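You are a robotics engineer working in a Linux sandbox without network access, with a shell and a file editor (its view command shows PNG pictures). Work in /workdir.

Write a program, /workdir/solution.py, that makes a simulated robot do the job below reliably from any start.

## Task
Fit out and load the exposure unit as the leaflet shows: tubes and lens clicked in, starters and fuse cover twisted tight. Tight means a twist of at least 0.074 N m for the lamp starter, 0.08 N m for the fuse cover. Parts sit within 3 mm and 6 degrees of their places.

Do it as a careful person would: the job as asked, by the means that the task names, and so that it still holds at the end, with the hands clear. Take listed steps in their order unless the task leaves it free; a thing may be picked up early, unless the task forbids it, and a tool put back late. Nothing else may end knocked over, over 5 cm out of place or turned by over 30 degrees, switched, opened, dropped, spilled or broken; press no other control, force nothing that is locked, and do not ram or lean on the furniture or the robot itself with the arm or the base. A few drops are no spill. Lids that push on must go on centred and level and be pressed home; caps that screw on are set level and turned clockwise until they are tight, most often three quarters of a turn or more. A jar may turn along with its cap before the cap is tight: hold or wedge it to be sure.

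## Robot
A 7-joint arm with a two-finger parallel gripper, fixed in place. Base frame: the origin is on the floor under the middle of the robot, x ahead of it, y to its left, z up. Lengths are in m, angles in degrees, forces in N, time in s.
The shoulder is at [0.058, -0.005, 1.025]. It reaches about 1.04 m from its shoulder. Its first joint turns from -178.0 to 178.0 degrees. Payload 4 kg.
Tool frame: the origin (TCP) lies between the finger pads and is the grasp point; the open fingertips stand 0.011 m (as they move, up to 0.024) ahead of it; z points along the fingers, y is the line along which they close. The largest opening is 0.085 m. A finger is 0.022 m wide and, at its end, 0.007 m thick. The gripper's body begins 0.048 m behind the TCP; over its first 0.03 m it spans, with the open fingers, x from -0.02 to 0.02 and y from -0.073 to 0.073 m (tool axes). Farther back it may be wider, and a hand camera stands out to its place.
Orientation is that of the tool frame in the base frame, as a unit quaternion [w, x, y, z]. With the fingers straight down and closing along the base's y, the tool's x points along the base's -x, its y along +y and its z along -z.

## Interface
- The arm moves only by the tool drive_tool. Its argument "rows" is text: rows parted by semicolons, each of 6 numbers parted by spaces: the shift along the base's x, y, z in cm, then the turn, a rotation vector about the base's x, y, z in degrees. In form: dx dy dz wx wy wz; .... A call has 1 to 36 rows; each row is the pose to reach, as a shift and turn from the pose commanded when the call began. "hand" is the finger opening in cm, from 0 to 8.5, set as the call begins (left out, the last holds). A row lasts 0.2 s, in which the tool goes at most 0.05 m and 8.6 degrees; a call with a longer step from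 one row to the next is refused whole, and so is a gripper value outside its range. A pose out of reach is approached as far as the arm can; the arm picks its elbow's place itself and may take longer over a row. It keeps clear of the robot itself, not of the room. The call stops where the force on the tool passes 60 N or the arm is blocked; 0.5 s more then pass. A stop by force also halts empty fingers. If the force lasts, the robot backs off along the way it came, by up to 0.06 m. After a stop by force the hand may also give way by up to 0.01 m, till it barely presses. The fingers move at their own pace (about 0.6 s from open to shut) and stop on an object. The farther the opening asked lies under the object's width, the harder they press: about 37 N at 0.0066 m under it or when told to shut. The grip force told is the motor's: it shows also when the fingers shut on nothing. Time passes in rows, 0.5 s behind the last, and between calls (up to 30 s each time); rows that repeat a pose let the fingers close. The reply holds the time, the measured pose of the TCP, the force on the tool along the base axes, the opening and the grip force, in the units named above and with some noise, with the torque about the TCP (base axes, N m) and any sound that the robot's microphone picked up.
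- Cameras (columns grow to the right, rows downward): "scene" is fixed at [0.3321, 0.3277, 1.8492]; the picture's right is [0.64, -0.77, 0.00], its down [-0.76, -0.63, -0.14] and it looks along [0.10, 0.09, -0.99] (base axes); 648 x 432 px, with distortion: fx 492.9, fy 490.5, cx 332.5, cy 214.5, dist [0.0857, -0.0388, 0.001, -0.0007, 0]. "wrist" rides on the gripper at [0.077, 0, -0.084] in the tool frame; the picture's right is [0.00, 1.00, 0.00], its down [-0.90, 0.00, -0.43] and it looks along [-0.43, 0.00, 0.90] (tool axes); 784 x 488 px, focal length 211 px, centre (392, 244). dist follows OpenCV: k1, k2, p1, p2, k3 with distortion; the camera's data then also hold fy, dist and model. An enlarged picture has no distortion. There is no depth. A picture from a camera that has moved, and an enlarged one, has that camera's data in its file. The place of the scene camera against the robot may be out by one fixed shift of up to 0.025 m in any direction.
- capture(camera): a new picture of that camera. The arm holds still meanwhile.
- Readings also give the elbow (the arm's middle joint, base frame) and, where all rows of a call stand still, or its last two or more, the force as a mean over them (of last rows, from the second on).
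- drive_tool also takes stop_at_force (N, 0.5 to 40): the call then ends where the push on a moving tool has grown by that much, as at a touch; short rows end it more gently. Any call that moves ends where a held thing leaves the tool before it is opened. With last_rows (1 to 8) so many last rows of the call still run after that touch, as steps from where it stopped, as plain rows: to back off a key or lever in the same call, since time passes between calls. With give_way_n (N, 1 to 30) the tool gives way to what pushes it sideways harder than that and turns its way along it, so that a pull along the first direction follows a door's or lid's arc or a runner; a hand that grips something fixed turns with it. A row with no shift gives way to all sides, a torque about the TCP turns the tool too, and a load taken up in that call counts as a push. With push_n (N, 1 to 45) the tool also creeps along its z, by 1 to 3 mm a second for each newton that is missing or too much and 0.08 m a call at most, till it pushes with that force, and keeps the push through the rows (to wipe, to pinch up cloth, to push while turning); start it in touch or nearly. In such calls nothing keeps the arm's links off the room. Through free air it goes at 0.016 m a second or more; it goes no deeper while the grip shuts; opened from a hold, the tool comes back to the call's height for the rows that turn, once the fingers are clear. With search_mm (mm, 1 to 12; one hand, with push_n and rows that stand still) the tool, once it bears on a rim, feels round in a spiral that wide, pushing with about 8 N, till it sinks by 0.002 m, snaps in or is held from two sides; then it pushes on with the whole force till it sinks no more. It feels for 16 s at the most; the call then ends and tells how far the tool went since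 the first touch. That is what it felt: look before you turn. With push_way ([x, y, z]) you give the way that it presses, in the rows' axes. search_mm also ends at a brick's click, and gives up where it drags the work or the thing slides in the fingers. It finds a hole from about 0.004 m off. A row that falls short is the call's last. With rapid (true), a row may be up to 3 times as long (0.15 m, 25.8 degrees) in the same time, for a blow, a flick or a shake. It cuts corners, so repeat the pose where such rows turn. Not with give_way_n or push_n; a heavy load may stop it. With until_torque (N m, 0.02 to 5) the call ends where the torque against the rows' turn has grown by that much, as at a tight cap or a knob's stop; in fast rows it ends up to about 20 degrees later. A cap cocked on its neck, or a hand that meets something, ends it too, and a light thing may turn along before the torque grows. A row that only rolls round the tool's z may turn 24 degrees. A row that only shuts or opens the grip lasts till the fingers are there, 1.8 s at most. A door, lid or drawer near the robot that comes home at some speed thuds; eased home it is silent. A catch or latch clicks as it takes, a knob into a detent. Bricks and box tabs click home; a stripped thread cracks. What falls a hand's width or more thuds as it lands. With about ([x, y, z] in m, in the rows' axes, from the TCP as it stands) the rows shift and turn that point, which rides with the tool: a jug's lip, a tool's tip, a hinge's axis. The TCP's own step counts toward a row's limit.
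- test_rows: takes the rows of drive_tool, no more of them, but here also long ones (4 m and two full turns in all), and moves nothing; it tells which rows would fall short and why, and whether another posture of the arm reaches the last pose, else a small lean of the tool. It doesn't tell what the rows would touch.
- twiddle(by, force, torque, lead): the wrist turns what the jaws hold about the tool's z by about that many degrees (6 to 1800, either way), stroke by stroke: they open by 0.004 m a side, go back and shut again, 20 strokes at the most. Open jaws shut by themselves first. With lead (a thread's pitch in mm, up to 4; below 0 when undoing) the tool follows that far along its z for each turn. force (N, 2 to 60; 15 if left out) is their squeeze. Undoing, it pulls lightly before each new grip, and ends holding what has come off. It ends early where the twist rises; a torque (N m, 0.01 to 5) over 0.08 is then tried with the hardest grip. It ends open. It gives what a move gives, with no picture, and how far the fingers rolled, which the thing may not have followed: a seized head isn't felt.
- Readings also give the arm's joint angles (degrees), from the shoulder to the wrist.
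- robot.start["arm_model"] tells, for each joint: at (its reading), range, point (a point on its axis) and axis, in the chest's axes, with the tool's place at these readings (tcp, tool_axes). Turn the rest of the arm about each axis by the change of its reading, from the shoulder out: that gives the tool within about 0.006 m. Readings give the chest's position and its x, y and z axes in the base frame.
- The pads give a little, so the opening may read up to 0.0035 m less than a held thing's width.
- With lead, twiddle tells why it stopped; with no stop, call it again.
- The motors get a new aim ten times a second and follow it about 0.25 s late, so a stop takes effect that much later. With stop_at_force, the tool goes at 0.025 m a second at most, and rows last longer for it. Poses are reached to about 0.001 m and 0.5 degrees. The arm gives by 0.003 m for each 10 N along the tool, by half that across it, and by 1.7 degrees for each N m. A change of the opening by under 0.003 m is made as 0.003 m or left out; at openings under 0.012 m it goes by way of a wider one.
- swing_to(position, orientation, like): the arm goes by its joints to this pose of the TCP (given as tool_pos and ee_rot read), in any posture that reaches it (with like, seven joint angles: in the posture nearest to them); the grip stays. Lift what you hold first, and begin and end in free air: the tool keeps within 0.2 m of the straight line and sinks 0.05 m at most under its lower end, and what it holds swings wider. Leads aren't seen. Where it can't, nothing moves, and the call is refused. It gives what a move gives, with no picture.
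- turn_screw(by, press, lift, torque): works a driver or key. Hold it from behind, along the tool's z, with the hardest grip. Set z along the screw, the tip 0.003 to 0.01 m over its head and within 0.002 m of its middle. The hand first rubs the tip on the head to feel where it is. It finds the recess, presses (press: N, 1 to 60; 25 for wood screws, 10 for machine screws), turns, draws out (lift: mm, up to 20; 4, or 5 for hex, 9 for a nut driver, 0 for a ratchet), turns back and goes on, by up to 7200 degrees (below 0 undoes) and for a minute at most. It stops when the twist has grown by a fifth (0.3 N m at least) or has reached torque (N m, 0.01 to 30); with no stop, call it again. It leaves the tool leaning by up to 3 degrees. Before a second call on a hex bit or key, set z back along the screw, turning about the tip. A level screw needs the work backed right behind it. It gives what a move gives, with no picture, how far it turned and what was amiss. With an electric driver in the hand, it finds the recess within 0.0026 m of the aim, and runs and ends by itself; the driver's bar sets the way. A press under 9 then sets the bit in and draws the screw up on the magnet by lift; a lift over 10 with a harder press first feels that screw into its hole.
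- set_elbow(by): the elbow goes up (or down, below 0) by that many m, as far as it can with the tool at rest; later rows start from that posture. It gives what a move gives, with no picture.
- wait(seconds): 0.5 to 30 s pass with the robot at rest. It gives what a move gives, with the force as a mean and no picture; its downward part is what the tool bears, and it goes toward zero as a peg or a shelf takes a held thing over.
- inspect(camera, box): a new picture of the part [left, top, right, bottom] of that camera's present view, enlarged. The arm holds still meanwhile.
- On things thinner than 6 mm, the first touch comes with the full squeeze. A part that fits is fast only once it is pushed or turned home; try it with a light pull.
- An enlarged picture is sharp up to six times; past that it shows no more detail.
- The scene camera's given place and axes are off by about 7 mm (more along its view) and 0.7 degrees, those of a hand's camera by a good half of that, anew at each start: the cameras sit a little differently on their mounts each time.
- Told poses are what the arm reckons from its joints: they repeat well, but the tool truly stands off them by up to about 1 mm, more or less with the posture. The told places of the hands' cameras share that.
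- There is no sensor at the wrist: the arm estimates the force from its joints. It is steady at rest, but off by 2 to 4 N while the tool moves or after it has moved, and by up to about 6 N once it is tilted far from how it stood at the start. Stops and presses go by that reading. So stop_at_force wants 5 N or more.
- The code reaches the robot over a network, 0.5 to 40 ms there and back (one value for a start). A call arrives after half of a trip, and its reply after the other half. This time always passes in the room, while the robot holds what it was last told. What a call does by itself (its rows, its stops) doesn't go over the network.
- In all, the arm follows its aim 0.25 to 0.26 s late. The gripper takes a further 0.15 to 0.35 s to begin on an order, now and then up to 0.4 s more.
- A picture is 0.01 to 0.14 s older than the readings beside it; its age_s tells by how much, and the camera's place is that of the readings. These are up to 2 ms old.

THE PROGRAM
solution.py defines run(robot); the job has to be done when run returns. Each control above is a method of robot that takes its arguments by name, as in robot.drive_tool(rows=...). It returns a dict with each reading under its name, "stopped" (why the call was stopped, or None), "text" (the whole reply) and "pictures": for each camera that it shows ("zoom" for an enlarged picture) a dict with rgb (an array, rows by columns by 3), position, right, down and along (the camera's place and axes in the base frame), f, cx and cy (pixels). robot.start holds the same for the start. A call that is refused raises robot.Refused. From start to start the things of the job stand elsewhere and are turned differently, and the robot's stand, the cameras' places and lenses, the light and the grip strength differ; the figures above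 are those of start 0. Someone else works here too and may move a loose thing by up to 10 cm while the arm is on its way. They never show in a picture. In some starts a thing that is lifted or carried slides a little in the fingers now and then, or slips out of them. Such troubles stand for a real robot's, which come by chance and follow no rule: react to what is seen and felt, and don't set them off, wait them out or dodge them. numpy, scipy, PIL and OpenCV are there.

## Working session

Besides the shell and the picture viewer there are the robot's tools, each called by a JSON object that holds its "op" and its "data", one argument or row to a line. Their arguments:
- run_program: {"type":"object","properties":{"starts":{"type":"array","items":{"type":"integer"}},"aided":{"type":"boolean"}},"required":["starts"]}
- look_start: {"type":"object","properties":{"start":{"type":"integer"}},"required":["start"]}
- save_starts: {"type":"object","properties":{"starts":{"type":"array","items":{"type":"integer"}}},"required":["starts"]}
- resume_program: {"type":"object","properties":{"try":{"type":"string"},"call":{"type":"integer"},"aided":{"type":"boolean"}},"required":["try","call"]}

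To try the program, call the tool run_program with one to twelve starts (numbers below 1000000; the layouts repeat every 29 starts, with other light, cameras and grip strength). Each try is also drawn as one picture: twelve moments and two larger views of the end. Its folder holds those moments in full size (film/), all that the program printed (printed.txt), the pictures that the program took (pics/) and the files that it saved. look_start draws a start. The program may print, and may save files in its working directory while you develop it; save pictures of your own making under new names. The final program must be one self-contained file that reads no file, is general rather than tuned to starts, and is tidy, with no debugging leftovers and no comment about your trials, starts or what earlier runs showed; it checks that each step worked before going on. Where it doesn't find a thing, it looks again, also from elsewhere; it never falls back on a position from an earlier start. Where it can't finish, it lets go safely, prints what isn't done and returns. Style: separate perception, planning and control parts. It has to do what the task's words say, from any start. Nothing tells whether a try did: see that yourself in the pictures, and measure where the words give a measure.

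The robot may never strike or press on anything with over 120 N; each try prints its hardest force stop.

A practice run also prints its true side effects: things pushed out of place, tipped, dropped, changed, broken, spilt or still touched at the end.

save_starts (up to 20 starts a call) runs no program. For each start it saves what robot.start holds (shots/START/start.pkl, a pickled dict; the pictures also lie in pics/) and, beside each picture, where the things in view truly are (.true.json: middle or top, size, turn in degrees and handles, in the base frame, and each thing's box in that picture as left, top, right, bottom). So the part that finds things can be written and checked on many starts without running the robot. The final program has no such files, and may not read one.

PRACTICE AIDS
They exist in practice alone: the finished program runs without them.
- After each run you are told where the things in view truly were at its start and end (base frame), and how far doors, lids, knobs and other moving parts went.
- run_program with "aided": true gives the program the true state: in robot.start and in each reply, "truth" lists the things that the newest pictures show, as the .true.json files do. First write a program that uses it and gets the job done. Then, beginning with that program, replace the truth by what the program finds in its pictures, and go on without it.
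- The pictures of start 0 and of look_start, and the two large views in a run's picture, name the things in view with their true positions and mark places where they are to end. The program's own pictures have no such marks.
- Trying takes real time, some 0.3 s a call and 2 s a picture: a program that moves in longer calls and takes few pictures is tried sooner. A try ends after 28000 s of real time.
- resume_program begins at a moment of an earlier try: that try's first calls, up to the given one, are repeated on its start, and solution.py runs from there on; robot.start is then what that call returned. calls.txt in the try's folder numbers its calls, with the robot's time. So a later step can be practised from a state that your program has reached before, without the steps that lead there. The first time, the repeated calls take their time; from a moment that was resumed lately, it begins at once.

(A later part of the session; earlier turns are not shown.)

```bash
cd /workdir; cat src/d_planning.py
```

```text
# =====================================================================================
# Planning
# =====================================================================================

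SHOULDER = np.array([60.0, 0, 1025])
UPPER_ARM, FOREARM, WRIST = 420.8, 314.3, 309.5
DOWN = spin(X * 180)
STAND_OFF, HOVER = 45, 14
TWIST_STEP = 15


class Seat:
    """Where a part belongs in the bench frame.

    depth: how far the part goes in. stroke: the last of that way, which takes a press or a twist.
    torque, turn: the twist that locks it. slack: the last of the way, which it may drop.
    play: how far off its middle it may be seen.
    """

    def __init__(self, kind, at, depth, stroke=0.0, torque=0.0, turn=0, slack=0, play=2.8):
        self.kind, self.pose = kind, shift(at) @ spin(Y * 90 * (kind is TUBE))
        self.depth, self.stroke, self.torque, self.turn, self.slack, self.play = depth, stroke, torque, turn, slack, play
        self.clicks, self.pitch = stroke > 0 and not turn, stroke * 360 / max(turn, 1)

    def miss(self, bench, pose):
        """How far a part is from the seat; under 1 it is in it."""
        step = step_between(pose, nearest_likeness(self.kind, bench @ self.pose, pose))
        lean = np.clip(np.degrees(2.8 / self.kind.shape.radius), 1.3, 5.5)
        return max(length(step[:2]) / self.play, abs(step[2]) / 3.5, length(step[3:]) / lean)

    def holds(self, bench, pose):
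        """Whether a part rests in the seat, though it may not be pressed or turned home."""
        return self.miss(bench, pose) < 1 + self.stroke / 3.5


SEATS = [*(Seat(TUBE, (0, y, 26.5), 18, stroke=1) for y in CLIP_ROWS),
         *(Seat(STARTER, (*at, 65), 8.5, stroke=1, torque=0.074, turn=90) for at in SOCKETS),
         Seat(FUSE, (*POST, 67), 24.5, slack=5), Seat(LENS, (*STUB, 58), 9, stroke=2),
         Seat(COVER, (*POST, 78), 23, stroke=4, torque=0.08, turn=720),
         Seat(GLASS, (0, 0, 56.5), 7), Seat(SCREEN, (0, 0, 64.2), 14, play=2.1), Seat(PAD, (0, 0, 91.2), 23, play=2.1),
         Seat(RING, (0, 0, 90), 46.5, play=3.5), Seat(RING, (0, 0, 106), 30.5, play=3.5)]


class World:
    """What is known of the bench and the things on it."""

    def __init__(self, bench):
        self.bench, self.things, self.forgotten, self.doubted, self.failed_picks = bench, [], [], [], []

    @property
    def fixtures(self):
        return moved(UNIT.solids + BOARD.solids[:2], self.bench)

    @property
    def canopy(self):
        """The room that any loose part may take, wherever it has been moved to."""
        return Solid.box((-700, 800), (-300, 200), (-20, 72)).moved(self.bench)

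    def shift_bench(self, bench):
        """Takes a new pose for the unit, and the fitted parts along with it."""
        for thing in self.things:
            if thing.fitted:
                thing.pose = bench @ inverse(self.bench) @ thing.pose
        self.bench = bench

    def local(self, point):
        return apply(inverse(self.bench), point)

    def loose(self, kind=None):
        return [thing for thing in self.things if not thing.fitted and kind in (None, thing.kind)]

    def missing(self, kind):
        return kind.count - sum(thing.kind is kind for thing in self.things)

    def forget(self, thing, doubted=False):
        self.things.remove(thing)
        self.forgotten.append(thing)
        self.doubted += [thing] * doubted

    def phantoms(self, kind):
        """What was twice taken for such a part and was none at a close look."""
        doubted = [thing for thing in self.doubted if thing.kind is kind]
        return [a for a in doubted if sum(length(place(a.pose) - place(b.pose)) < 12 for b in doubted) > 1]

    def reluctance(self, tools):
        """For each tool pose, how often a pick from about there has ended in a setback."""
        return sum((length(tools[..., :3, 3] - place(failed)) < 8) & ((tools * failed)[..., :3, :3].sum((-1, -2)) > 2.85)
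                   for failed in self.failed_picks)

    def others(self, thing):
        return [other for other in self.things if other is not thing]

    def parts(self, without=None):
        return [solid for thing in self.others(without) for solid in thing.solids]

    def blockers(self, without=None):
        return self.fixtures + self.parts(without)

    def uprights(self, without=None):
        """All that stands up from the board and the table."""
        return self.parts(without) + moved(UNIT.solids + BOARD.solids[1:] + KEEP_OUT, self.bench)

    def obstacles(self, without=None):
        return self.uprights(without) + moved([BOARD.solids[0], TABLE_TOP], self.bench)

    def supposing(self, things):
        """The same bench with other things on it."""
        world = World(self.bench)
        world.things = things
        return world


def posture(tools):
    """The distance from shoulder to wrist and the seven joint angles, with the elbow up."""
    x, z = tools[..., :3, 0], tools[..., :3, 2]
    way = tools[..., :3, 3] - z * WRIST - SHOULDER
    span, along, side = length(way), normed(way), normed(np.cross(Z, way))
    bend = np.arccos(np.clip((span ** 2 + FOREARM ** 2 - UPPER_ARM ** 2) / (2 * span * FOREARM), -1, 1))[..., None]
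    forearm = along * np.cos(bend) - np.cross(along, side) * np.sin(bend)
    upper_arm, hinge = normed(way - forearm * FOREARM), normed(np.cross(forearm, z))
    joints = [np.arctan2(way[..., 1], way[..., 0]), np.arctan2(dot(upper_arm, np.cross(side, Z)), upper_arm[..., 2]),
              0 * span, np.arccos(np.clip(dot(upper_arm, forearm), -1, 1)),
              -np.arctan2(dot(z, side), dot(z, np.cross(side, forearm))), np.arccos(np.clip(dot(z, forearm), -1, 1)),
              np.arctan2(dot(x, hinge), dot(x, np.cross(z, hinge)))]
    return span, np.degrees(np.stack(joints, -1))


def ramp(value, easy, limit):
    """A cost that is 0 up to the easy value, 1 at the limit and endless beyond it."""
    share = np.maximum((value - easy) / (limit - easy), 0)
    return np.where(share > 1, np.inf, share ** 2)


def strain(tools):
    span, joints = posture(tools)
    swivel, bend, roll = np.abs(np.moveaxis(joints[..., 4:], -1, 0))
    return (ramp(span, 680, 727) + ramp(span, 350, 285) + ramp(swivel, 45, 100) + ramp(bend, 35, 15)
            + ramp(bend, 92, 110) + ramp(roll, 100, 150))


def tilt(tools):
    return np.degrees(np.arccos(np.clip(-tools[..., 2, 2], -1, 1)))


def hand_cloud(opening, closed=None):
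    """Points on the hand; with the finger tips also where they stand when closed to the second opening."""
    sections = [(opening, back) for back in (0, 3, 7, 13, 20, 28, 38, 49, 62, 78)] + [(closed or opening, 0)]
    points = []
    for width, back in sections:
        wide, thick = np.interp(back, [38, 49], [11, 19.5]), np.interp(back, [0, 7, 49, 78], [7, 12, 31, 31 + (85 - width) / 5])
        level = finger_lead(width) + 11 - back
        points.append(Solid.box((-wide, wide), (width / 2, width / 2 + thick), (level, level)).shell(6 + back / 12))
    points = np.vstack(points)
    return np.vstack([points, points * [1, -1, 1], BODY_CLOUD])


BODY_CLOUD = np.vstack([solid.shell(40 if solid.is_round else 18) for solid in HAND_BODY])


def clearances(cloud, tools, solids, enough=10.0):
    """For each tool pose and solid, the room between them; the hand's body counts as a little bigger than it is."""
    points = (cloud @ tools[:, :3, :3].transpose(0, 2, 1) + tools[:, None, :3, 3]).reshape(-1, 3)
    allowance = np.clip(-0.06 * cloud[:, 2], 0, 6)
    room = np.full((len(tools), len(solids)), enough)
    extents = [np.abs(solid.pose[:3, :3]) @ solid.half + enough + 6 for solid in solids]
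    for k, (solid, extent) in enumerate(zip(solids, extents)):
        near = np.flatnonzero(points[:, 2] < solid.pose[2, 3] + extent[2])
        for axis in (0, 1):
            near = near[np.abs(points[near, axis] - solid.pose[axis, 3]) < extent[axis]]
        np.minimum.at(room[:, k], near // len(cloud), solid.distance(points[near]) - allowance[near % len(cloud)])
    return room


def awkwardness(cloud, tools, obstacles, steepest):
    """The cost of working at each of the tool poses: for lean, reach and nearness to things."""
    cost = 1.5 * ramp(tilt(tools), 0, steepest) + strain(tools)
    cost += np.maximum(strain(shift(40 * Z) @ tools), strain(tools @ shift(-STAND_OFF * Z)))
    flat, tools = cost.reshape(-1), tools.reshape(-1, 4, 4)
    for points in (cloud[cloud[:, 2] > cloud[:, 2].max() - 2], cloud):
        open_ones = np.flatnonzero(np.isfinite(flat))
        for batch in np.array_split(open_ones, len(open_ones) * len(points) // 200000 + 1):
            room = clearances(points, tools[batch], obstacles)
            flat[batch] += np.where(room.min(1) < 0.8, np.inf, (points is cloud) * (2 / np.maximum(room, 0.8) - 0.2).sum(1))
    return cost


class Grips:
    """The ways to hold a kind of part: tool poses in the part's frame, with their costs.

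    face: the points (x, z) that the pads may bear on. noses: how far down the part the pads may reach.
    bites: how far they may reach past the part's axis.
    """

    def __init__(self, width, face, noses, slants, bites=(), sides=(np.eye(4),), balance=None):
        self.width, tip = width, finger_lead(width) + 11
        face, tools, holds, offsets = np.insert(face, 1, 0, axis=1), [], [], []
        for slant in slants:
            sine, cosine = np.sin(np.radians(slant)), np.cos(np.radians(slant))
            for nose in noses:
                for bite in [11 * cosine + 5 * sine] + list(bites) * (slant >= 25):
                    tool = shift(11 * cosine - bite, 0, nose + 11 * sine) @ spin(Y * slant) @ DOWN @ shift(-tip * Z)
                    for side in sides:
                        flipped = side[2, 2] < 0
                        x, _, z = apply(inverse(tool), face * (-1 if flipped else 1)).T
                        bearing = np.clip(np.min([11 - np.abs(x), tip - z, z - tip + 37], 0) / 2.5, 0, 1)
                        for roll in (0, 180):
                            tools.append(side @ tool @ spin(Z * roll))
                            holds.append(bearing.sum())
                            offsets.append(side[2, 3] / 3 + (balance is not None and bearing @ face[:, balance] / max(bearing.sum(), 1)))
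        holds = np.array(holds) / min(max(holds), 16 * len(set(face[:, 0])))
        costs = 2.5 * ramp(holds, 1, 0.2) + (np.array(offsets) / 6) ** 2
        self.tools, self.costs = np.array(tools)[np.isfinite(costs)], costs[np.isfinite(costs)]


def axis_line(low, high):
    return grid([0.0], np.arange(low, high + 0.5))


def bar_face(low, high):
    return grid(np.arange(-20, 21, 2.0), np.arange(low, high + 0.5))


ANY_SLANT, EITHER_END = [0, 8, 16, 24, 31, 38, 45, 52, 60, 75, 90], [np.eye(4), spin(Y * 180)]
GRIPS = {
    TUBE: Grips(15.8, axis_line(-50, 50), [-11], [90, 80, 70, 60], [6.3, 8.5], balance=2,
                sides=[shift(Z * along) for along in (0, -24, 24)]),
    STARTER: Grips(21.2, axis_line(-15, 15), [-11, -5, -1, 4], ANY_SLANT, [6, 8.5], EITHER_END),
    FUSE: Grips(10.2, axis_line(-18, 18), [-11, -4, 2, 5, 8], ANY_SLANT, [3.4, 4.1]),
    LENS: Grips(21, axis_line(-10, 2), [-14, -8, -6.5, -4.5], ANY_SLANT, [6, 8.5], EITHER_END),
    COVER: Grips(27, axis_line(-14, 13), [-11, -6, -1], ANY_SLANT, [8.5, 11], EITHER_END),
    RING: Grips(52, axis_line(-8, 8), [-6, -4], ANY_SLANT[:-2]),
    PAD: Grips(14, axis_line(-6, 34), [4, 12], ANY_SLANT[:6], sides=[spin(Z * a) for a in range(0, 90, 15)]),
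    GLASS: Grips(14, bar_face(-4, 8), [-3.5, -0.5], ANY_SLANT[:5], balance=0,
                 sides=[spin(Z * a) @ shift(90 * Y) @ spin(Z * b) for a in range(0, 360, 90) for b in (0, 180)]),
    SCREEN: Grips(18, bar_face(-9, 13), [-8, -2, 2.5], ANY_SLANT[:6], balance=0,
                  sides=[shift(71 * Y) @ spin(Z * b) for b in (0, 180)])}


def likenesses(kind, pose):
    """The poses in which a part looks and fits the same, in anticlockwise order about its axis."""
    if not kind.square:
        axis = pose[:3, 2]
        side = normed(np.cross(Z, axis)) if abs(axis[2]) < 0.999 else pose[:3, 1]
        pose = frame(np.cross(side, axis), side, axis, place(pose))
    step = 360 if kind is GLASS else 90 if kind.square else 7.5 if kind is TUBE else TWIST_STEP
    return np.array([pose @ end @ spin(Z * a) for end in EITHER_END[:1 + (kind in REVERSIBLE)]
                     for a in np.arange(0, 360, step)])


def nearest_likeness(kind, pose, present):
    """The likeness of a pose that takes the least turn from the present one."""
    if kind.square:
        return min(likenesses(kind, pose), key=lambda each: length(step_between(present, each)[3:]))
    axis = pose[:3, 2] * (np.sign(pose[:3, 2] @ present[:3, 2]) if kind in REVERSIBLE else 1)
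    return shift(place(pose) - place(present)) @ aligning(present[:3, 2], axis, place(present)) @ present


class Move:
    """One pick and place. start and goal are poses of the part, grip is the tool's pose in the part's frame."""

    def __init__(self, thing, start, grip, goal, seat, cost):
        self.thing, self.start, self.grip, self.goal, self.seat, self.cost = thing, start, grip, goal, seat, cost


class Planner:
    """Finds the next move for one thing; for one that is in the hand, with the grip that it has."""

    def __init__(self, world, thing, grip=None):
        self.world, self.thing, self.kind, self.at_least = world, thing, thing.kind, 0
        self.obstacles, grips = world.obstacles(thing), GRIPS[thing.kind]
        self.cloud = hand_cloud(grips.width + 8, grips.width)
        if grip is not None:
            self.grips, self.costs, self.starts = grip[None], np.zeros(1), thing.pose[None]
            return
        starts = likenesses(self.kind, thing.pose)
        tools = starts @ grips.tools[:, None]
        costs = awkwardness(self.cloud, tools, self.obstacles, 62) + grips.costs[:, None] + 1.5 * world.reluctance(tools)
        usable = np.isfinite(costs.min(1))
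        self.grips, self.costs, self.starts = grips.tools[usable], costs.min(1)[usable], starts[costs.argmin(1)[usable]]

    def move_to(self, pose, seat=None):
        """The cheapest move to a pose, or None."""
        goals = likenesses(self.kind, pose)
        twisted = seat is not None and seat.torque > 0
        tools = shift(Z * (seat.slack if seat else 0)) @ goals @ self.grips[:, None]
        costs = awkwardness(self.cloud, tools, self.obstacles, 33 if twisted else 62)
        if twisted:
            ahead = np.maximum.accumulate([np.roll(costs, k, 1) for k in range(9)])
            costs = np.minimum(ahead[8], ahead[3] + 1.5)
        costs = costs + self.costs[:, None]
        if not np.isfinite(costs).any():
            return None
        grip, goal = np.unravel_index(costs.argmin(), costs.shape)
        return Move(self.thing, self.starts[grip], self.grips[grip], goals[goal], seat, costs.min())

    def free_spots(self, count):
        """Roomy places on the board, within easy reach and not far from the thing."""
        size, world = self.kind.shape.radius, self.world
        spots = apply(world.bench, grid(*(spaced(low + size + 20, high - size - 20, 12) for low, high in (BOARD_X, BOARD_Y)), [0]))
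        room = gap(spots[:, None] + Z * 14, world.uprights(self.thing)) - size
        cost = (2 * ramp(room, 70, 10) + length(spots - place(self.thing.pose)) / 300
                + ramp(np.abs(length((spots - SHOULDER)[:, :2]) - 560), 60, 200))
        cost[length(spots - place(self.thing.pose)) < self.at_least] = np.inf
        for _ in range(count):
            best = cost.argmin()
            if np.isfinite(cost[best]):
                yield spots[best]
            cost[length(spots - spots[best]) < 55] = np.inf

    def standing(self):
        """Moves that stand the thing upright on a free spot."""
        if self.kind is not TUBE:
            for spot in self.free_spots(4):
                yield self.move_to(shift(spot + Z * self.kind.half - place(self.world.bench)) @ self.world.bench)

    def lying(self):
        """Moves that lay the thing on a free spot, with its top where a leaning hand can get at it."""
        reaching = spin(Y * -45) @ DOWN @ np.array([shift(-20 * Z) @ spin(Z * roll) for roll in (0, 180)])
        for spot in self.free_spots(0 if self.kind.square else 3):
            outward, along = heading(spot - SHOULDER), heading(self.world.bench[:3, 0])
            for turn in [along] if self.kind is TUBE else outward + np.array([115, 150, 210, 245]):
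                pose = shift(spot + Z * self.kind.radius) @ spin(Z * turn) @ spin(Y * 90)
                move = self.move_to(pose)
                if move:
                    move.cost += min(awkwardness(self.cloud, pose @ reaching, self.world.uprights(self.thing), 62).min(), 6)
                    yield move

    def toward(self, seat):
        """The move into the seat or else, where that is awkward, one to where the thing can be gripped better."""
        upright = self.kind is TUBE or (abs if self.kind in REVERSIBLE else float)(self.thing.pose[2, 2]) > 0.85
        direct = self.move_to(self.world.bench @ seat.pose, seat)
        if direct and (upright or direct.cost < 6):
            return direct
        staged = cheapest(self.standing())
        if staged:
            staged.cost += 3
        return cheapest([direct, staged]) or cheapest(self.lying())

    def aside(self, at_least=0):
        """A move to a free spot that is at least so far away."""
        self.at_least = at_least
        return cheapest(self.standing()) or cheapest(self.lying())

    def hindrance(self, seat):
        """A loose neighbour that can be moved and alone keeps the thing from being taken, or None."""
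        world, centre = self.world, place(self.thing.pose)
        for other in sorted(world.loose(), key=lambda other: gap(centre[None], other.solids))[:4]:
            if other is not self.thing and Planner(world.supposing(world.others(other)), self.thing).toward(seat):
                if Planner(world, other).aside(90):
                    return other
        return None

    def way_out(self, seat):
        """The shortest level roll that takes a lying thing to where it can be gripped, or None."""
        world, pose = self.world, self.thing.pose
        shell = np.vstack([solid.grown(-1.5).shell(5) for solid in self.thing.solids])
        ways = [side * normed(np.cross(Z, pose[:3, 2])) for side in (1, -1) if abs(pose[2, 2]) < 0.15]
        for distance in (7, 11, 16, 22, 30):
            ways = [way for way in ways if gap(shell + way * distance, self.obstacles) > 0
                    and gap(apply(shift(way * (distance + 8) - Z * self.kind.radius) @ pose, [[0, 0, 0]]), self.obstacles) < 2]
            for way in ways:
                rolled = Thing(self.kind, shift(way * distance) @ pose)
                if Planner(world.supposing(world.others(self.thing) + [rolled]), rolled).toward(seat):
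                    return way * (distance + 2)
        return None

    def fingering(self, spot, ways, stroke):
        """The best pose for the shut finger tips to bear on a spot, leaning about one of the ways, and to move on; or None."""
        tools = np.array([shift(spot + Z * 7 * abs(np.sin(np.radians(lean)))) @ leaning(way * lean, heading(way * side))
                          @ shift(-Z * (finger_lead(0) + 11))
                          for way in ways for lean in range(-40, 41, 10) for side in (1, -1)])
        costs = sum(awkwardness(hand_cloud(0), shift(stroke * share) @ tools, self.obstacles, 62) for share in (0, 1))
        return tools[costs.argmin()] if np.isfinite(costs.min()) else None

    def rolling(self, roll):
        """Where the shut fingers bear on top of the lying thing and how they then move, to roll it that way; or None."""
        way, top = normed(roll), place(self.thing.pose) + Z * self.kind.radius
        for behind in (7, 3, 0, -3):
            stroke = way * 2 * min(length(roll), behind + 7)
            tool = self.fingering(top - way * behind, [way], stroke)
            if tool is not None:
                return tool, stroke
        return None

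    def pressing(self):
        """Where the shut fingers bear on top of the thing to press it down, or None."""
        pose = self.thing.pose
        if self.kind is TUBE:
            return self.fingering(place(pose) + Z * self.kind.radius, [normed(np.cross(Z, pose[:3, 2]))], -2 * Z)
        return self.fingering(place(pose) + Z * self.kind.half, [spin(Z * a)[:3, 0] for a in range(0, 180, 30)], -2 * Z)


def cheapest(moves):
    return min(filter(None, moves), key=lambda move: move.cost, default=None)


def widest_opening(tool, width, obstacles):
    """The finger opening for a grip: wide, as far as there is room."""
    for opening in np.minimum(width + np.array([24, 18, 13]), 85):
        if clearances(hand_cloud(opening), (tool @ shift(-2 * Z))[None], obstacles).min() > 2.5:
            return opening
    return width + 9


def twist_range(tool, axis_point, width, obstacles):
    """How far the hand can turn clockwise, and anticlockwise, about an upright axis."""
    cloud, angles = hand_cloud(width + 8, width), np.arange(5, 305, 5)
    limits = []
    for way in (-1, 1):
        tools = np.array([spin(Z * way * a, axis_point) @ tool for a in angles])
        free = np.isfinite(strain(tools)) & (clearances(cloud, tools, obstacles).min(1) > 0.5)
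        limits.append(5 * np.argmin(np.r_[free, False]))
    return limits


def twist(tool, axis_point, degrees, pitch):
    """Poses that turn the tool clockwise about an upright axis, going down with a thread's pitch."""
    angles = np.linspace(0, degrees, int(abs(degrees) / 7.5) + 2)[1:]
    return [shift(-Z * pitch * a / 360) @ spin(-Z * a, axis_point) @ tool for a in angles]


def twisted_by(start, end, most):
    """The clockwise turn about the upright between two poses, known to be from about 0 to most."""
    turn = end[:3, :3] @ start[:3, :3].T
    return most / 2 + wrapped(-heading(turn[:, 0]) - most / 2)


def leaning(lean, facing):
    """The tool pointing down with the camera toward a heading, then leant by a rotation vector."""
    return spin(lean) @ spin(Z * facing) @ DOWN


def attitude(tool, last_joint):
    """The lean and the heading of a tool pose; the heading counts whole turns as the last joint does."""
    lean = normed(np.cross(-Z, tool[:3, 2])) * tilt(tool)
    near = heading(place(tool) - tool[:3, 2] * WRIST - SHOULDER) + last_joint
    return lean, near + wrapped(heading((spin(-lean) @ tool)[:3, 0]) - near)


def eased(tool):
    """The tool leant about its TCP until the wrist is neither too far from the shoulder nor too near."""
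    for _ in range(40):
        span = posture(tool)[0]
        if 280 <= span <= 728:
            break
        tool = spin(normed(np.cross(place(tool) - SHOULDER, Z)) * np.sign(span - 500), place(tool)) @ tool
    return tool


def straight(start, goal, pace, swing=8.0):
    """Poses along the straight way, at most so many mm and degrees apart."""
    step = step_between(start, goal)
    count = int(max(length(step[:3]) / pace, length(step[3:]) / swing)) + 1
    return [stepped(start, step * k / count) for k in range(1, count + 1)]


def route(start, last_joint, goal, cloud, obstacles, pace):
    """Poses that lead up, across at the lowest safe height, and down."""
    ends = np.array([np.r_[place(tool), *lean, facing] for tool, (lean, facing) in
                     ((start, attitude(start, last_joint)), (goal, attitude(goal, posture(goal)[1][6])))])
    way = ends[1] - ends[0]
    count = int(max(length(way[:3]) / pace, (length(way[3:6]) + abs(way[6])) / 7.5)) + 1
    line = [shift(row[:3]) @ leaning(row[3:6], row[6]) for row in np.linspace(*ends, count + 1)]
    for level in ends[:, 2].min() + np.arange(0, 400, 12):
        across = [eased(shift(Z * max(level - tool[2, 3], 0)) @ tool) for tool in line]
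        dense = [pose for a, b in zip(across, across[1:]) for pose in straight(a, b, 14, 4)]
        if clearances(cloud, np.array(across[:1] + dense), obstacles, 11.0).min() > 10:
            break
    poses = straight(start, across[0], 20)
    poses += poses[-1:] + [pose for a, b in zip(across, across[1:]) for pose in straight(a, b, 45)]
    return poses + poses[-1:] + straight(across[-1], goal, 14)


def viewpoint(target, eye, mount, present, obstacles, cloud, facing=None):
    """A tool pose that brings the wrist camera near the given eye point, with the target well in view."""
    outward = heading(target - SHOULDER)
    leans = [lean for lean in grid(*[np.arange(-48, 49, 12)] * 2, [0]) if length(lean) < 62]
    facings = outward + np.arange(-135, 136, 22.5) if facing is None else facing + np.arange(-45, 46, 15)
    turns = np.array([spin(lean) for lean in leans])[:, None] @ np.array([leaning(0 * Z, f) for f in facings])
    inward = -spin(Z * outward)[:3, 0]
    offsets = np.array([inward * a + Z * b for a in (0, 30, 60, 100, 150, 220, -40, -90) for b in (0, 35, 70)])
    tools = np.repeat(turns[None], len(offsets), 0)
    tools[..., :3, 3] = (eye + offsets)[:, None, None] - turns[..., :3, :3] @ place(mount)
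    ray = np.einsum('o...ij,oi->o...j', tools[..., :3, :3], normed(target - eye - offsets))
    cost = (strain(tools) + 0.5 * ramp(tilt(tools), 0, 62) + (length(offsets) / 40)[:, None, None]
            + ramp(np.abs(ray[..., 0]), 0, 0.2) + ramp(np.abs(ray[..., 1]), 0, 0.6) + ramp(ray[..., 2], 0.7, 0.6))
    if facing is None:
        cost += 0.6 * (1 - tools[..., :3, 0] @ present[:3, 0])
    else:
        cost += ((facings - facing) / 20) ** 2
    tools = tools.reshape(-1, 4, 4)[np.argsort(cost, None)[:min(np.isfinite(cost).sum(), 600)]]
    for batch in np.array_split(tools, 20):
        clear = batch[clearances(cloud, batch, obstacles, 16.0).min(1) > 15]
        if len(clear):
            return clear[0]
    return None
```

```bash
cd /workdir; cat src/e_control.py; cat src/b_models.py
```

```text
# =====================================================================================
# Control
# =====================================================================================

WORK_AREA = ((-560, 660), (-250, 135))
SURVEYS = [(290, False), (215, False), (250, True), (340, True)]
TOUCH, GRIPPED_PUSH, HARDEST_PUSH = 6, 18, 45


class Failure(Exception):
    """A step could not be done."""


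class Setback(Failure):
    """Something did not go as planned; the step can be tried again."""


class Arm:
    """The robot's arm and hand, in mm. aim is the pose last commanded, tool the pose last measured."""

    def __init__(self, robot):
        self.robot, self.clicked = robot, False
        self.read(robot.start)

    def read(self, reply):
        self.tool = shift(np.array(reply['tool_pos']) * 1000)
        self.tool[:3, :3] = Rotation.from_quat(np.roll(reply['ee_rot'], -1)).as_matrix()
        self.aim, self.joints, self.opening = self.tool, reply['joint angles'], reply['gripper_width'] * 1000
        self.force, self.torque = np.array(reply['wrist_force']), np.array(reply['wrist_torque'])
        self.stopped, self.heard = reply['stopped'], str(reply.get('heard') or '')
        for sound in re.findall('snap|click|pop', self.heard):
            self.clicked = sound != 'pop'
        LOG(self, reply) #DBG

    def follow(self, poses, opening=None, **options):
        """Drives through the poses. Tells whether it came to their end."""
        if opening is not None:
            options['hand'] = float(np.clip(opening / 10, 0, 8.5))
        for first in range(0, len(poses), 36):
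            batch = poses[first:first + 36]
            steps = [step_between(self.aim, pose) * np.repeat([0.1, 1], 3) for pose in batch]
            reply = self.robot.drive_tool(rows='; '.join(' '.join(f'{v:.3f}' for v in step) for step in steps), **options)
            self.read(reply)
            if self.stopped or 'out of reach' in reply['text']:
                return False
            self.aim = batch[-1]
        return True

    def slide(self, goal, pace=10, **options):
        return self.follow(straight(self.aim, goal, pace, 0.8 * min(pace, 10)), **options)

    def set_hand(self, opening):
        self.follow([self.aim], opening)

    def miss(self, goal):
        step = step_between(self.tool, goal)
        return max(length(step[:3]), length(step[3:]) * 1.5)

    def settle_at(self, goal):
        """Takes out what is left of the way to a pose in free air."""
        for _ in range(2):
            if 1.5 < self.miss(goal) < 25:
                self.aim = self.tool
                self.slide(goal)
        return self.miss(goal) < 3

    def push(self, forces):
        """Presses down with one force after another until something clicks, then lifts off."""
        for force in forces:
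            if self.clicked or not self.follow([self.aim] * 8, push_n=force, push_way=[0, 0, -1]):
                break
        NOTE('pressed', self.clicked, self.force) #DBG
        self.slide(shift(Z * (25 + max(self.force[2], 0))) @ self.aim)
        self.aim = self.tool

    def swing(self, goal):
        """Goes by the joints, into the posture that the planner reckons with."""
        self.read(self.robot.swing_to(position=(place(goal) / 1000).tolist(), like=posture(goal)[1].tolist(),
                                      orientation=np.roll(Rotation.from_matrix(goal[:3, :3]).as_quat(), 1).tolist()))

    def raise_elbow(self):
        self.read(self.robot.set_elbow(by=0.3))

    def feel(self, goal, force=TOUCH):
        """Goes slowly toward a pose until something holds the tool up. Returns how far it still is."""
        way, start = normed(place(goal) - place(self.tool)), self.force
        for _ in range(5):
            before = self.tool
            if self.slide(goal, 3, stop_at_force=force) or (place(self.tool) - place(before)) @ way < 1.5:
                break
            if (place(goal) - place(self.tool)) @ way < 1 or length(self.force - start) > 2 * force:
                break
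        return (place(goal) - place(self.tool)) @ way


class Carrier:
    """Takes the hand, and what it holds, about the bench."""

    def __init__(self, robot):
        self.robot, self.arm, self.world = robot, Arm(robot), None
        self.held = self.grip = None

    def cloud(self, opening=None):
        """Points on the hand and on what it holds."""
        clouds = [hand_cloud(width) for width in {self.arm.opening, opening or self.arm.opening}]
        if self.held:
            clouds += [solid.shell(9) for solid in moved(self.held.kind.shape.solids, inverse(self.grip))]
        return np.vstack(clouds)

    def travel(self, goal, opening=None):
        arm = self.arm
        for again in (False, True):
            is_far = length((place(goal) - place(arm.tool))[:2]) > 50
            obstacles = self.world.obstacles(self.held) + [self.world.canopy] * bool(is_far)
            arm.follow(route(arm.aim, arm.joints[6], goal, self.cloud(opening), obstacles, 28 if self.held else 42), opening)
            stopped = arm.stopped
            self.check_grip()
            if stopped:
                raise Setback(f'the arm was stopped on its way ({stopped})')
            if arm.settle_at(goal):
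                return
            if not again:
                self.change_posture(goal)
        raise Setback('the arm does not get there')

    def change_posture(self, goal):
        """Swings by the joints to high above a pose."""
        level = self.world.bench[2, 3] + 290
        self.arm.slide(eased(shift(Z * max(level - self.arm.aim[2, 3], 0)) @ self.arm.aim), 25)
        try:
            self.arm.swing(eased(shift(Z * max(level - goal[2, 3], 0)) @ goal))
        except self.robot.Refused:
            self.arm.raise_elbow()

    def check_grip(self):
        if self.held:
            self.held.pose = self.arm.tool @ inverse(self.grip)
            if self.arm.opening < GRIPS[self.held.kind].width - 4.5:
                self.world.forget(self.held)
                self.held = None
                raise Setback('the part has slipped out of the fingers')


class Scout(Carrier):
    """Takes the wrist camera about and keeps what is known of the world up to date."""

    def __init__(self, robot):
        super().__init__(robot)
        self.wide = View.of(robot.start['pictures']['wrist'])
        self.rig = inverse(self.arm.tool) @ self.wide.camera
        self.mount, self.tint = np.eye(4), np.zeros(3)

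    def photograph(self, points):
        """An enlarged wrist picture that takes in the points."""
        self.wide.camera = self.arm.tool @ self.rig @ self.mount
        full = np.array(self.wide.rgb.shape[1::-1])
        pixels = np.clip(self.wide.project(points), 0, full)
        size = full * np.clip((np.ptp(pixels, axis=0) / full).max(), 1 / 6, 0.99)
        corner = np.clip((pixels.min(0) + pixels.max(0) - size) / 2, 0, full - size - 0.01)
        reply = self.robot.inspect(camera='wrist', box=[*corner.tolist(), *(corner + size).tolist()])
        hand = moved(finger_solids(self.arm.opening) + HAND_BODY[:2], self.arm.tool)
        SHOT(self, reply) #DBG
        return View.of(reply['pictures']['zoom'], self.mount, [solid.grown(1) for solid in hand], self.tint)

    def look(self, target, eye, points, facing=None):
        """Takes the camera to about an eye point and photographs the points round a target. Returns a list of views."""
        tool = viewpoint(target, eye, self.rig @ self.mount, self.arm.tool, self.world.obstacles() + [self.world.canopy],
                         self.cloud(85), facing)
        if tool is None:
            return []
        self.travel(tool, 85)
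        if abs(self.arm.joints[2]) > 35:
            self.arm.raise_elbow()
        return [self.photograph(points)]

    def find_bench(self):
        """Finds the unit roughly in the scene picture, then makes sure of it with the wrist camera."""
        picture = self.robot.start['pictures']['scene']
        self.arm.raise_elbow()
        for turn in (40, -80, 120):
            bench = rough_bench([View.of(picture)], Z * (SHOULDER[2] - 275), 1000, np.arange(0, 360, 4), 10)
            self.world = World(bench)
            middle, corners = apply(bench, [50, -40, 20]), apply(bench, grid([-330, 430], [-220, 130], [0]))
            views = [view for x in (-60, 160) for view in self.look(middle, apply(bench, [x, -160, 400]), corners)]
            self.world.bench, fit = sight_bench(bench, views) if views else (bench, 0)
            NOTE('bench', self.world.bench, fit) #DBG
            if fit > 0.38:
                return
            self.arm.slide(shift(30 * Z) @ spin(Z * turn, SHOULDER) @ self.arm.aim, 40)
            picture = self.robot.capture(camera='scene')['pictures']['scene']
        raise Setback('the exposure unit was not found')

    def calibrate(self):
        """Looks at the unit from all round, for its exact pose, the camera's mount and the light's colour."""
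        bench, views = self.world.bench, []
        target, corners = apply(bench, [55, 0, PANEL]), apply(bench, grid([-120, 222], [-120, 120], [0, PANEL]))
        outward = heading(target - SHOULDER)
        for side, slope, roll in ((0, 12, -110), (-60, 32, -100), (0, 40, 0), (0, 12, 0), (60, 32, 100), (0, 12, 110)):
            eye = target + 270 * (spin(Z * (outward + side)) @ spin(Y * -slope))[:3, 2]
            views += self.look(target, eye, corners, outward + roll)
        self.world.bench, mount = calibration(bench, views)
        for view in views:
            view.camera = view.camera @ mount
        self.mount, self.tint = self.mount @ mount, tint_of(views, self.world.bench)
        NOTE('calibrated', self.world.bench, step_between(np.eye(4), mount), [support(UNIT, self.world.bench, [view])[0] for view in views]) #DBG

    def check_unit(self):
        """Looks at the unit past the empty hand, and follows it if it has been moved."""
        world = self.world
        middle, corners = apply(world.bench, [50, 0, PANEL]), apply(world.bench, grid([-170, 270], [-170, 170], [PANEL]))
        views = [view for x in (-10, 110) for view in self.look(middle, apply(world.bench, [x, -90, 310]), corners)]
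        fits = [track_unit(world.bench, views, world.parts())]
        if views and support(UNIT, fits[0], views, world.parts())[0] < 0.4:
            found = sight_bench(world.bench, views)[0]
            fits.append(track_unit(shift(Z * (world.bench[2, 3] - found[2, 3])) @ found, views, world.parts()))
        old = world.bench #DBG
        world.shift_bench(max(fits, key=lambda fit: support(UNIT, fit, views, world.parts())[0]))
        NOTE('unit checked', step_between(old, world.bench)[[0, 1, 5]], support(UNIT, world.bench, views, world.parts())[0], len(fits)) #DBG

    def scan(self, region, height):
        """Pictures that cover a region of the bench."""
        bench, views = self.world.bench, []
        half = np.array([0.56, 0.5]) * height
        xs, ys = (spaced(min(low + h, (low + high) / 2), max(high - h, (low + high) / 2), 2 * h + 10)
                  for (low, high), h in zip(region, half * [0.7, 0.65]))
        xs = xs[::-1] if apply(inverse(bench), place(self.arm.tool))[0] > xs.mean() else xs
        for y in ys:
            for x in xs:
                corners = apply(bench, grid(x + half[0] * np.r_[-1, 1], y + half[1] * np.r_[-1, 1], [0, 30]))
                views += self.look(apply(bench, [x, y, 0]), apply(bench, [x, y - 40, height]), corners, heading(bench[:3, 1]))
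            xs = xs[::-1]
        return views

    def survey(self, region, height, anywhere):
        """Looks over a region and renews what is known of the loose parts in it."""
        world, views = self.world, self.scan(region, height)
        for thing in world.loose():
            near = best_views(views, place(thing.pose), world.blockers(thing))
            if near and inside(region, world.local(place(thing.pose))):
                thing.pose, thing.score = pin_down(thing.kind, world.bench, thing.pose, near, world.blockers(thing))
                if thing.score < SURE:
                    world.forget(thing)
        for kind in KINDS:
            if world.missing(kind):
                world.things += detect(kind, world.missing(kind), world.bench, views, world.fixtures,
                                       world.things + world.phantoms(kind), region, anywhere)
        NOTE('survey', self) #DBG

    def survey_round(self, point):
        region = [(max(at - 170, low), min(at + 170, high)) for at, (low, high) in zip(self.world.local(point), WORK_AREA)]
        self.survey(region, 290, True)

    def take_stock(self):
        """Looks over the whole bench, and again from other heights while parts are missing."""
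        for height, anywhere in SURVEYS[:3]:
            if any(map(self.world.missing, KINDS)):
                self.survey(WORK_AREA, height, anywhere)

    def search(self, kind):
        """Looks for a part where one was last seen, then everywhere, from one height after another."""
        world = self.world
        for point in [place(thing.pose) for thing in world.forgotten if thing.kind is kind][-1:]:
            self.survey_round(point)
        for height, anywhere in SURVEYS:
            if not world.loose(kind):
                self.survey(WORK_AREA, height, anywhere)

    def examine(self, thing):
        """Looks closely at a thing from three sides and corrects its pose."""
        world, kind, centre = self.world, thing.kind, place(thing.pose)
        distance, size, views = 175 + kind.shape.radius, kind.shape.radius + 25, []
        for side in (0, 120, -120):
            eye = centre + distance * (spin(Z * (heading(centre - SHOULDER) + side)) @ spin(Y * -24))[:3, 2]
            views += self.look(centre, eye, ball(centre, size), heading(centre - SHOULDER))
        region = [(at - size, at + size) for at in world.local(centre)[:2]]
        found = detect(kind, 1, world.bench, views, world.fixtures, world.others(thing), region, True)
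        found.append(Thing(kind, *pin_down(kind, world.bench, thing.pose, views, world.blockers(thing))))
        best = max(found, key=lambda each: each.score)
        NOTE('examined', thing, found) #DBG
        if best.score < LIKELY + 0.05:
            world.forget(thing, doubted=True)
            raise Setback(f'the {kind.name} is not where it was seen')
        thing.pose, thing.score = best.pose, best.score
# =====================================================================================
# Models. The bench frame has its origin in the middle of the lamp well, level with the board's top;
# x runs toward the control panel and y toward the leaflet.
# =====================================================================================

ANY, CREAM, GREEN, VIOLET, RED, PINK, BROWN, WOOD, DARK, IRON, METAL, WHITE, CHINA, BLUE, PLY, BAIZE = range(16)

# Each paint's log red/green, log blue/green and log brightness in white light, then their spreads.
PAINTS = np.array([[0, 0, 0, 1, 1, 2], [0.05, -0.135, 0.3, 0.035, 0.04, 0.4],
                   [-0.5, -0.41, -0.55, 0.2, 0.12, 0.45], [0.07, 0.25, 0.2, 0.05, 0.07, 0.5],
                   [1.1, -0.08, -0.4, 0.45, 0.16, 0.6], [0.8, 0.39, -0.25, 0.2, 0.13, 0.5],
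                   [0.25, -0.22, -0.46, 0.05, 0.06, 0.35], [0.27, -0.43, -0.2, 0.08, 0.08, 0.5],
                   [0.02, -0.02, -0.7, 0.05, 0.07, 0.45], [-0.02, 0.05, -0.4, 0.04, 0.055, 0.45],
                   [0.05, -0.09, -0.1, 0.07, 0.11, 0.7], [0.01, -0.02, 0.35, 0.04, 0.055, 0.4],
                   [0.05, -0.1, 0.2, 0.05, 0.07, 0.45], [-0.1, 0.14, -0.6, 0.04, 0.05, 0.45],
                   [0.13, -0.22, 0, 0.035, 0.04, 0.6], [-0.11, -0.07, -0.1, 0.03, 0.035, 0.6]], np.float32)

SOCKETS = [(181, 75), (131, 75), (181, 25), (131, 25)]
POST, STUB, HOLDER = (136, -50), (185, -75), (-153.5, -120.4)
CLIP_ROWS = [60, -60, 20, -20]
TABLE, WELL, PANEL = -12, 7, 48
BOARD_X, BOARD_Y = (-398.5, 501.5), (-210, 120)


def square_frame(outer, inner, z):
    return [Solid.box(*sides, z) for s in (-1, 1)
            for sides in [((-outer, outer), (s * inner, s * outer)), ((s * inner, s * outer), (-outer, outer))]]


def unit_shape():
    body = sweep([(104, 2.5, BLUE), (104, PANEL, BLUE), (60, PANEL, ANY)], 4, (51, 0), (51, 0), 4)
    surfaces = [[rows[(rows[:, 0] > 108) | (rows[:, 2] < 40)] for rows in body],
                sweep([(104, PANEL, ANY), (104, 52, BLUE), (101.3, 54.4, BLUE), (100, 54.4, BLUE), (98.2, 52, BLUE),
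                       (98.2, PANEL, BLUE), (90, PANEL, BLUE), (90, WELL, METAL), (0, WELL, METAL)], 4, spacing=4),
                sweep([(9, PANEL, DARK), (9, 72.2, DARK), (5.25, 72.2, DARK)], 32, POST),
                sweep([(5.5, PANEL, WHITE), (5.5, 55.2, WHITE), (0, 55.2, WHITE)], 24, STUB)]
    surfaces += [sweep([(15, PANEL, DARK), (15, 56.2, DARK), (11.25, 56.2, DARK)], 32, at) for at in SOCKETS]
    solids = square_frame(104, 90, (0, PANEL)) + square_frame(104, 98, (PANEL - 4, 54.4))
    solids += [Solid.box((100, 206), (-104, 104), (0, PANEL)), Solid.box((-95, 95), (-95, 95), (0, WELL)),
               Solid.post(9, (40, 72.2), POST), Solid.post(5.5, (40, 57), STUB)]
    solids += [Solid.post(15, (40, 56.2), at) for at in SOCKETS]
    solids += [Solid.box((side * 56, side * 77), (-73, 73), (0, 28)) for side in (-1, 1)]
    solids += [Solid.box((side * 69, side * 77), (-73, 73), (0, 36)) for side in (-1, 1)]
    return Shape(surfaces, solids)


def board_shape():
    middle, half = np.mean([BOARD_X, BOARD_Y], 1), np.ptp([BOARD_X, BOARD_Y], axis=1) / 2
    surfaces = [sweep([(100, TABLE, PLY), (100, 0, PLY), (0, 0, PLY)], 4, middle, half - 100, 10),
                sweep([(11, 0, WOOD), (11, 14, WOOD), (5.7, 14, WOOD)], 32, HOLDER)]
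    solids = [Solid.box(BOARD_X, BOARD_Y, (TABLE - 5, 0)), Solid.post(11, (-5, 14), HOLDER)]
    solids += [Solid.box((x - 4.5, x + 4.5), (y + side * 8, y + side * 14), (-5, 12))
               for x in (-88, 22, 82, 192) for y in (-140, -187) for side in (-1, 1)]
    solids += [Solid.box((x - 5, x + 5), (-73, 97), (-5, 7.7)) for x in (-344, -164)]
    return Shape(surfaces, solids)


UNIT, BOARD = unit_shape(), board_shape()
TABLE_TOP = Solid.box((-600, 900), (-265, 700), (-60, TABLE))
KEEP_OUT = [Solid(shift(65, 122, 0) @ spin(-29 * X) @ shift(0, 50, 150), (270, 50, 170)),
            Solid.box((620, 900), (-265, 700), (-60, 70))]


class Kind:
    """A sort of loose part. Its z axis points up when it is fitted; a tube's runs along the tube.

    keys: the paints that give it away. levels: the heights over the ground at which they show.
    perch: how far over the ground it rests.
    """

    def __init__(self, name, count, keys, levels, profile, sides=48, extra=(), solids=None, perch=0.0):
        self.name, self.count, self.keys, self.levels, self.perch = name, count, keys, levels, perch
        self.square = sides == 4
        self.radius, self.half = max(row[0] for row in profile), -min(row[1] for row in profile)
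        self.shape = Shape([sweep(profile, sides, spacing=4 if self.half > 20 or self.square else 1.5), *extra],
                           solids or [Solid.post(self.radius, (-self.half, self.half))])


def tray(outer, inner, half, floor):
    return square_frame(outer, inner, (-half, half)) + [Solid.box((-outer, outer), (-outer, outer), (-half, floor))]


TUBE = Kind('lamp tube', 4, [VIOLET], [14],
            [(0, -67.7, METAL), (7.9, -67.7, METAL), (7.9, -55.7, VIOLET), (7.9, 55.7, METAL), (7.9, 67.7, METAL),
             (0, 67.7, METAL)])
STARTER = Kind('lamp starter', 4, [GREEN, GREEN, CREAM], [14, 30],
               [(0, -17, CREAM), (9.5, -17, CREAM), (10.7, -15.7, CREAM), (10.7, 3.1, GREEN), (10.7, 9.9, CREAM),
                (10.7, 15.9, CREAM), (9.6, 17, CREAM), (0, 17, CREAM)])
FUSE = Kind('fuse', 1, [WHITE], [7, 22, 37],
            [(0, -19, WHITE), (4.2, -19, METAL), (5.1, -18, METAL), (5.1, -10.1, CHINA), (5.1, 10.1, METAL),
             (5.1, 18, METAL), (4.2, 19, WHITE), (0, 19, WHITE)], 32)
LENS = Kind('pilot lens', 1, [RED], [14],
            [(0, -10, RED), (10.5, -10, RED), (10.5, 2, RED), (9, 7, RED), (0, 10, RED)])
COVER = Kind('fuse cover', 1, [DARK], [20],
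             [(9.7, -15, DARK), (13.9, -15, DARK), (13.9, 13, ANY), (12.1, 15, DARK), (0, 15, DARK)], 12)
GLASS = Kind('glass top', 1, [WHITE], [25],
             [(83, -8.5, ANY), (97, -8.5, WHITE), (97, 8.5, WHITE), (83, 8.5, WHITE), (83, -7, WHITE)], 4,
             [sweep([(20, -5.5, DARK), (0, -5.5, DARK)], 32)], tray(97, 83, 8.5, -5.3), perch=7.7)
SCREEN = Kind('coated screen', 1, [PINK], [2],
              [(0, -13, WOOD), (80, -13, WOOD), (80, 13, WOOD), (62, 13, WOOD), (62, -10.5, PINK), (0, -10.5, PINK)], 4,
              solids=tray(80, 62, 13, -11))
PAD = Kind('pressure pad', 1, [BROWN], [28],
           [(0, -37, DARK), (58.7, -37, DARK), (58.7, -15.7, BROWN), (59, -9.2, BROWN), (0, -9.2, BROWN)], 4,
           [sweep([(7, -9.2, ANY), (7, -9, METAL), (7, 34.8, METAL), (0, 37.5, METAL)], 24)],
           [Solid.box((-59, 59), (-59, 59), (-37, -9.2)), Solid.post(7, (-20, 37))])
RING = Kind('ring weight', 2, [IRON], [14], [(7.85, -8, IRON), (26, -8, IRON), (26, 8, IRON), (7.85, 8, IRON)])
KINDS = [GLASS, SCREEN, PAD, TUBE, RING, STARTER, LENS, COVER, FUSE]
REVERSIBLE = (TUBE, FUSE, RING)


def resting_turns(kind, askew):
    """The ways in which a part may lie about, as turns in the bench frame; with askew, also propped on something."""
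    def round_about(tilts, count, span=360):
        return [spin(Z * a) @ spin(Y * tilt) for tilt in tilts for a in np.arange(count) * span / count]

    if kind.square:
        level, slopes = [spin(Z * a) for a in range(-45, 45, 5)], (10, 20) if askew else (10,) * (kind is PAD)
        return level + [T @ spin(way * slope) for T in level[1::2] for way in (X, -X, Y, -Y) for slope in slopes]
    if kind is TUBE:
        return round_about([90], 45, 180)
    if kind is RING:
        return [np.eye(4)] + round_about([22], 8) + round_about([90], 8, 180)
    if kind is FUSE:
        return [np.eye(4)] + round_about([90], 12, 180) + round_about([68], 12)
    return round_about([0] if kind is LENS else [0, 180], 1) + round_about([90], 24) + round_about([65, 115], 12)


def ground(points):
    """Height of the broad surface under points of the bench frame."""
    x, y = points[..., 0], points[..., 1]
    on_board = (x > BOARD_X[0]) & (x < BOARD_X[1]) & (y > BOARD_Y[0]) & (y < BOARD_Y[1])
    on_unit = (np.abs(x - 51) < 155) & (np.abs(y) < 104)
    in_well = (np.abs(x) < 90) & (np.abs(y) < 90)
    return np.where(in_well, WELL, np.where(on_unit, PANEL, np.where(on_board, 0, TABLE)))


class Thing:
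    """A loose part, and where it is believed to be."""

    def __init__(self, kind, pose, score=1.0):
        self.kind, self.pose, self.score = kind, pose, score
        self.fitted, self.hard_presses = False, 0

    @property
    def solids(self):
        return moved(self.kind.shape.solids, self.pose)


def finger_lead(opening):
    """How much farther the finger tips stand out than when the hand is wide open."""
    return np.sqrt(57.5 ** 2 - (37 - (85 - opening) / 2) ** 2) - 44


def link(a, b, half_width, half_thickness):
    """A bar in the hand's y-z plane from a to b."""
    a, b = np.r_[0, a], np.r_[0, b]
    along = normed(b - a)
    return Solid(frame(X, np.cross(along, X), along, (a + b) / 2), (half_width, half_thickness, length(b - a) / 2))


def finger_solids(opening):
    half, lead, solids = opening / 2, finger_lead(opening), []
    for s in (-1, 1):
        solids += [Solid.box((-11, 11), (s * half, s * (half + 7)), (lead - 26.5, lead + 11)),
                   link((s * (half + 9), lead + 3), (s * (half + 13), lead - 28), 7, 4),
                   link((s * (half + 10), lead - 31), (s * (half + 31), lead - 38), 13.5, 8),
                   link((s * (half + 7), lead - 40), (s * 13, -78), 19.5, 6),
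                   link((s * (half + 26), lead - 38), (s * (61 - (85 - opening) * 0.1), -87 + (85 - opening) * 0.26), 13.5, 6)]
    return solids


HAND_BODY = [Solid.box((-37.5, 37.5), (-43, 43), (-150, -65)), Solid.box((-14, 14), (-68, 68), (-96, -66)),
             Solid.box((-62, -35), (-30, 30), (-145, -98)), Solid.box((35, 80), (-46, 46), (-170, -135)),
             Solid.box((62, 102), (-23, 23), (-135, -76)), Solid.post(47, (-350, -150))]
```

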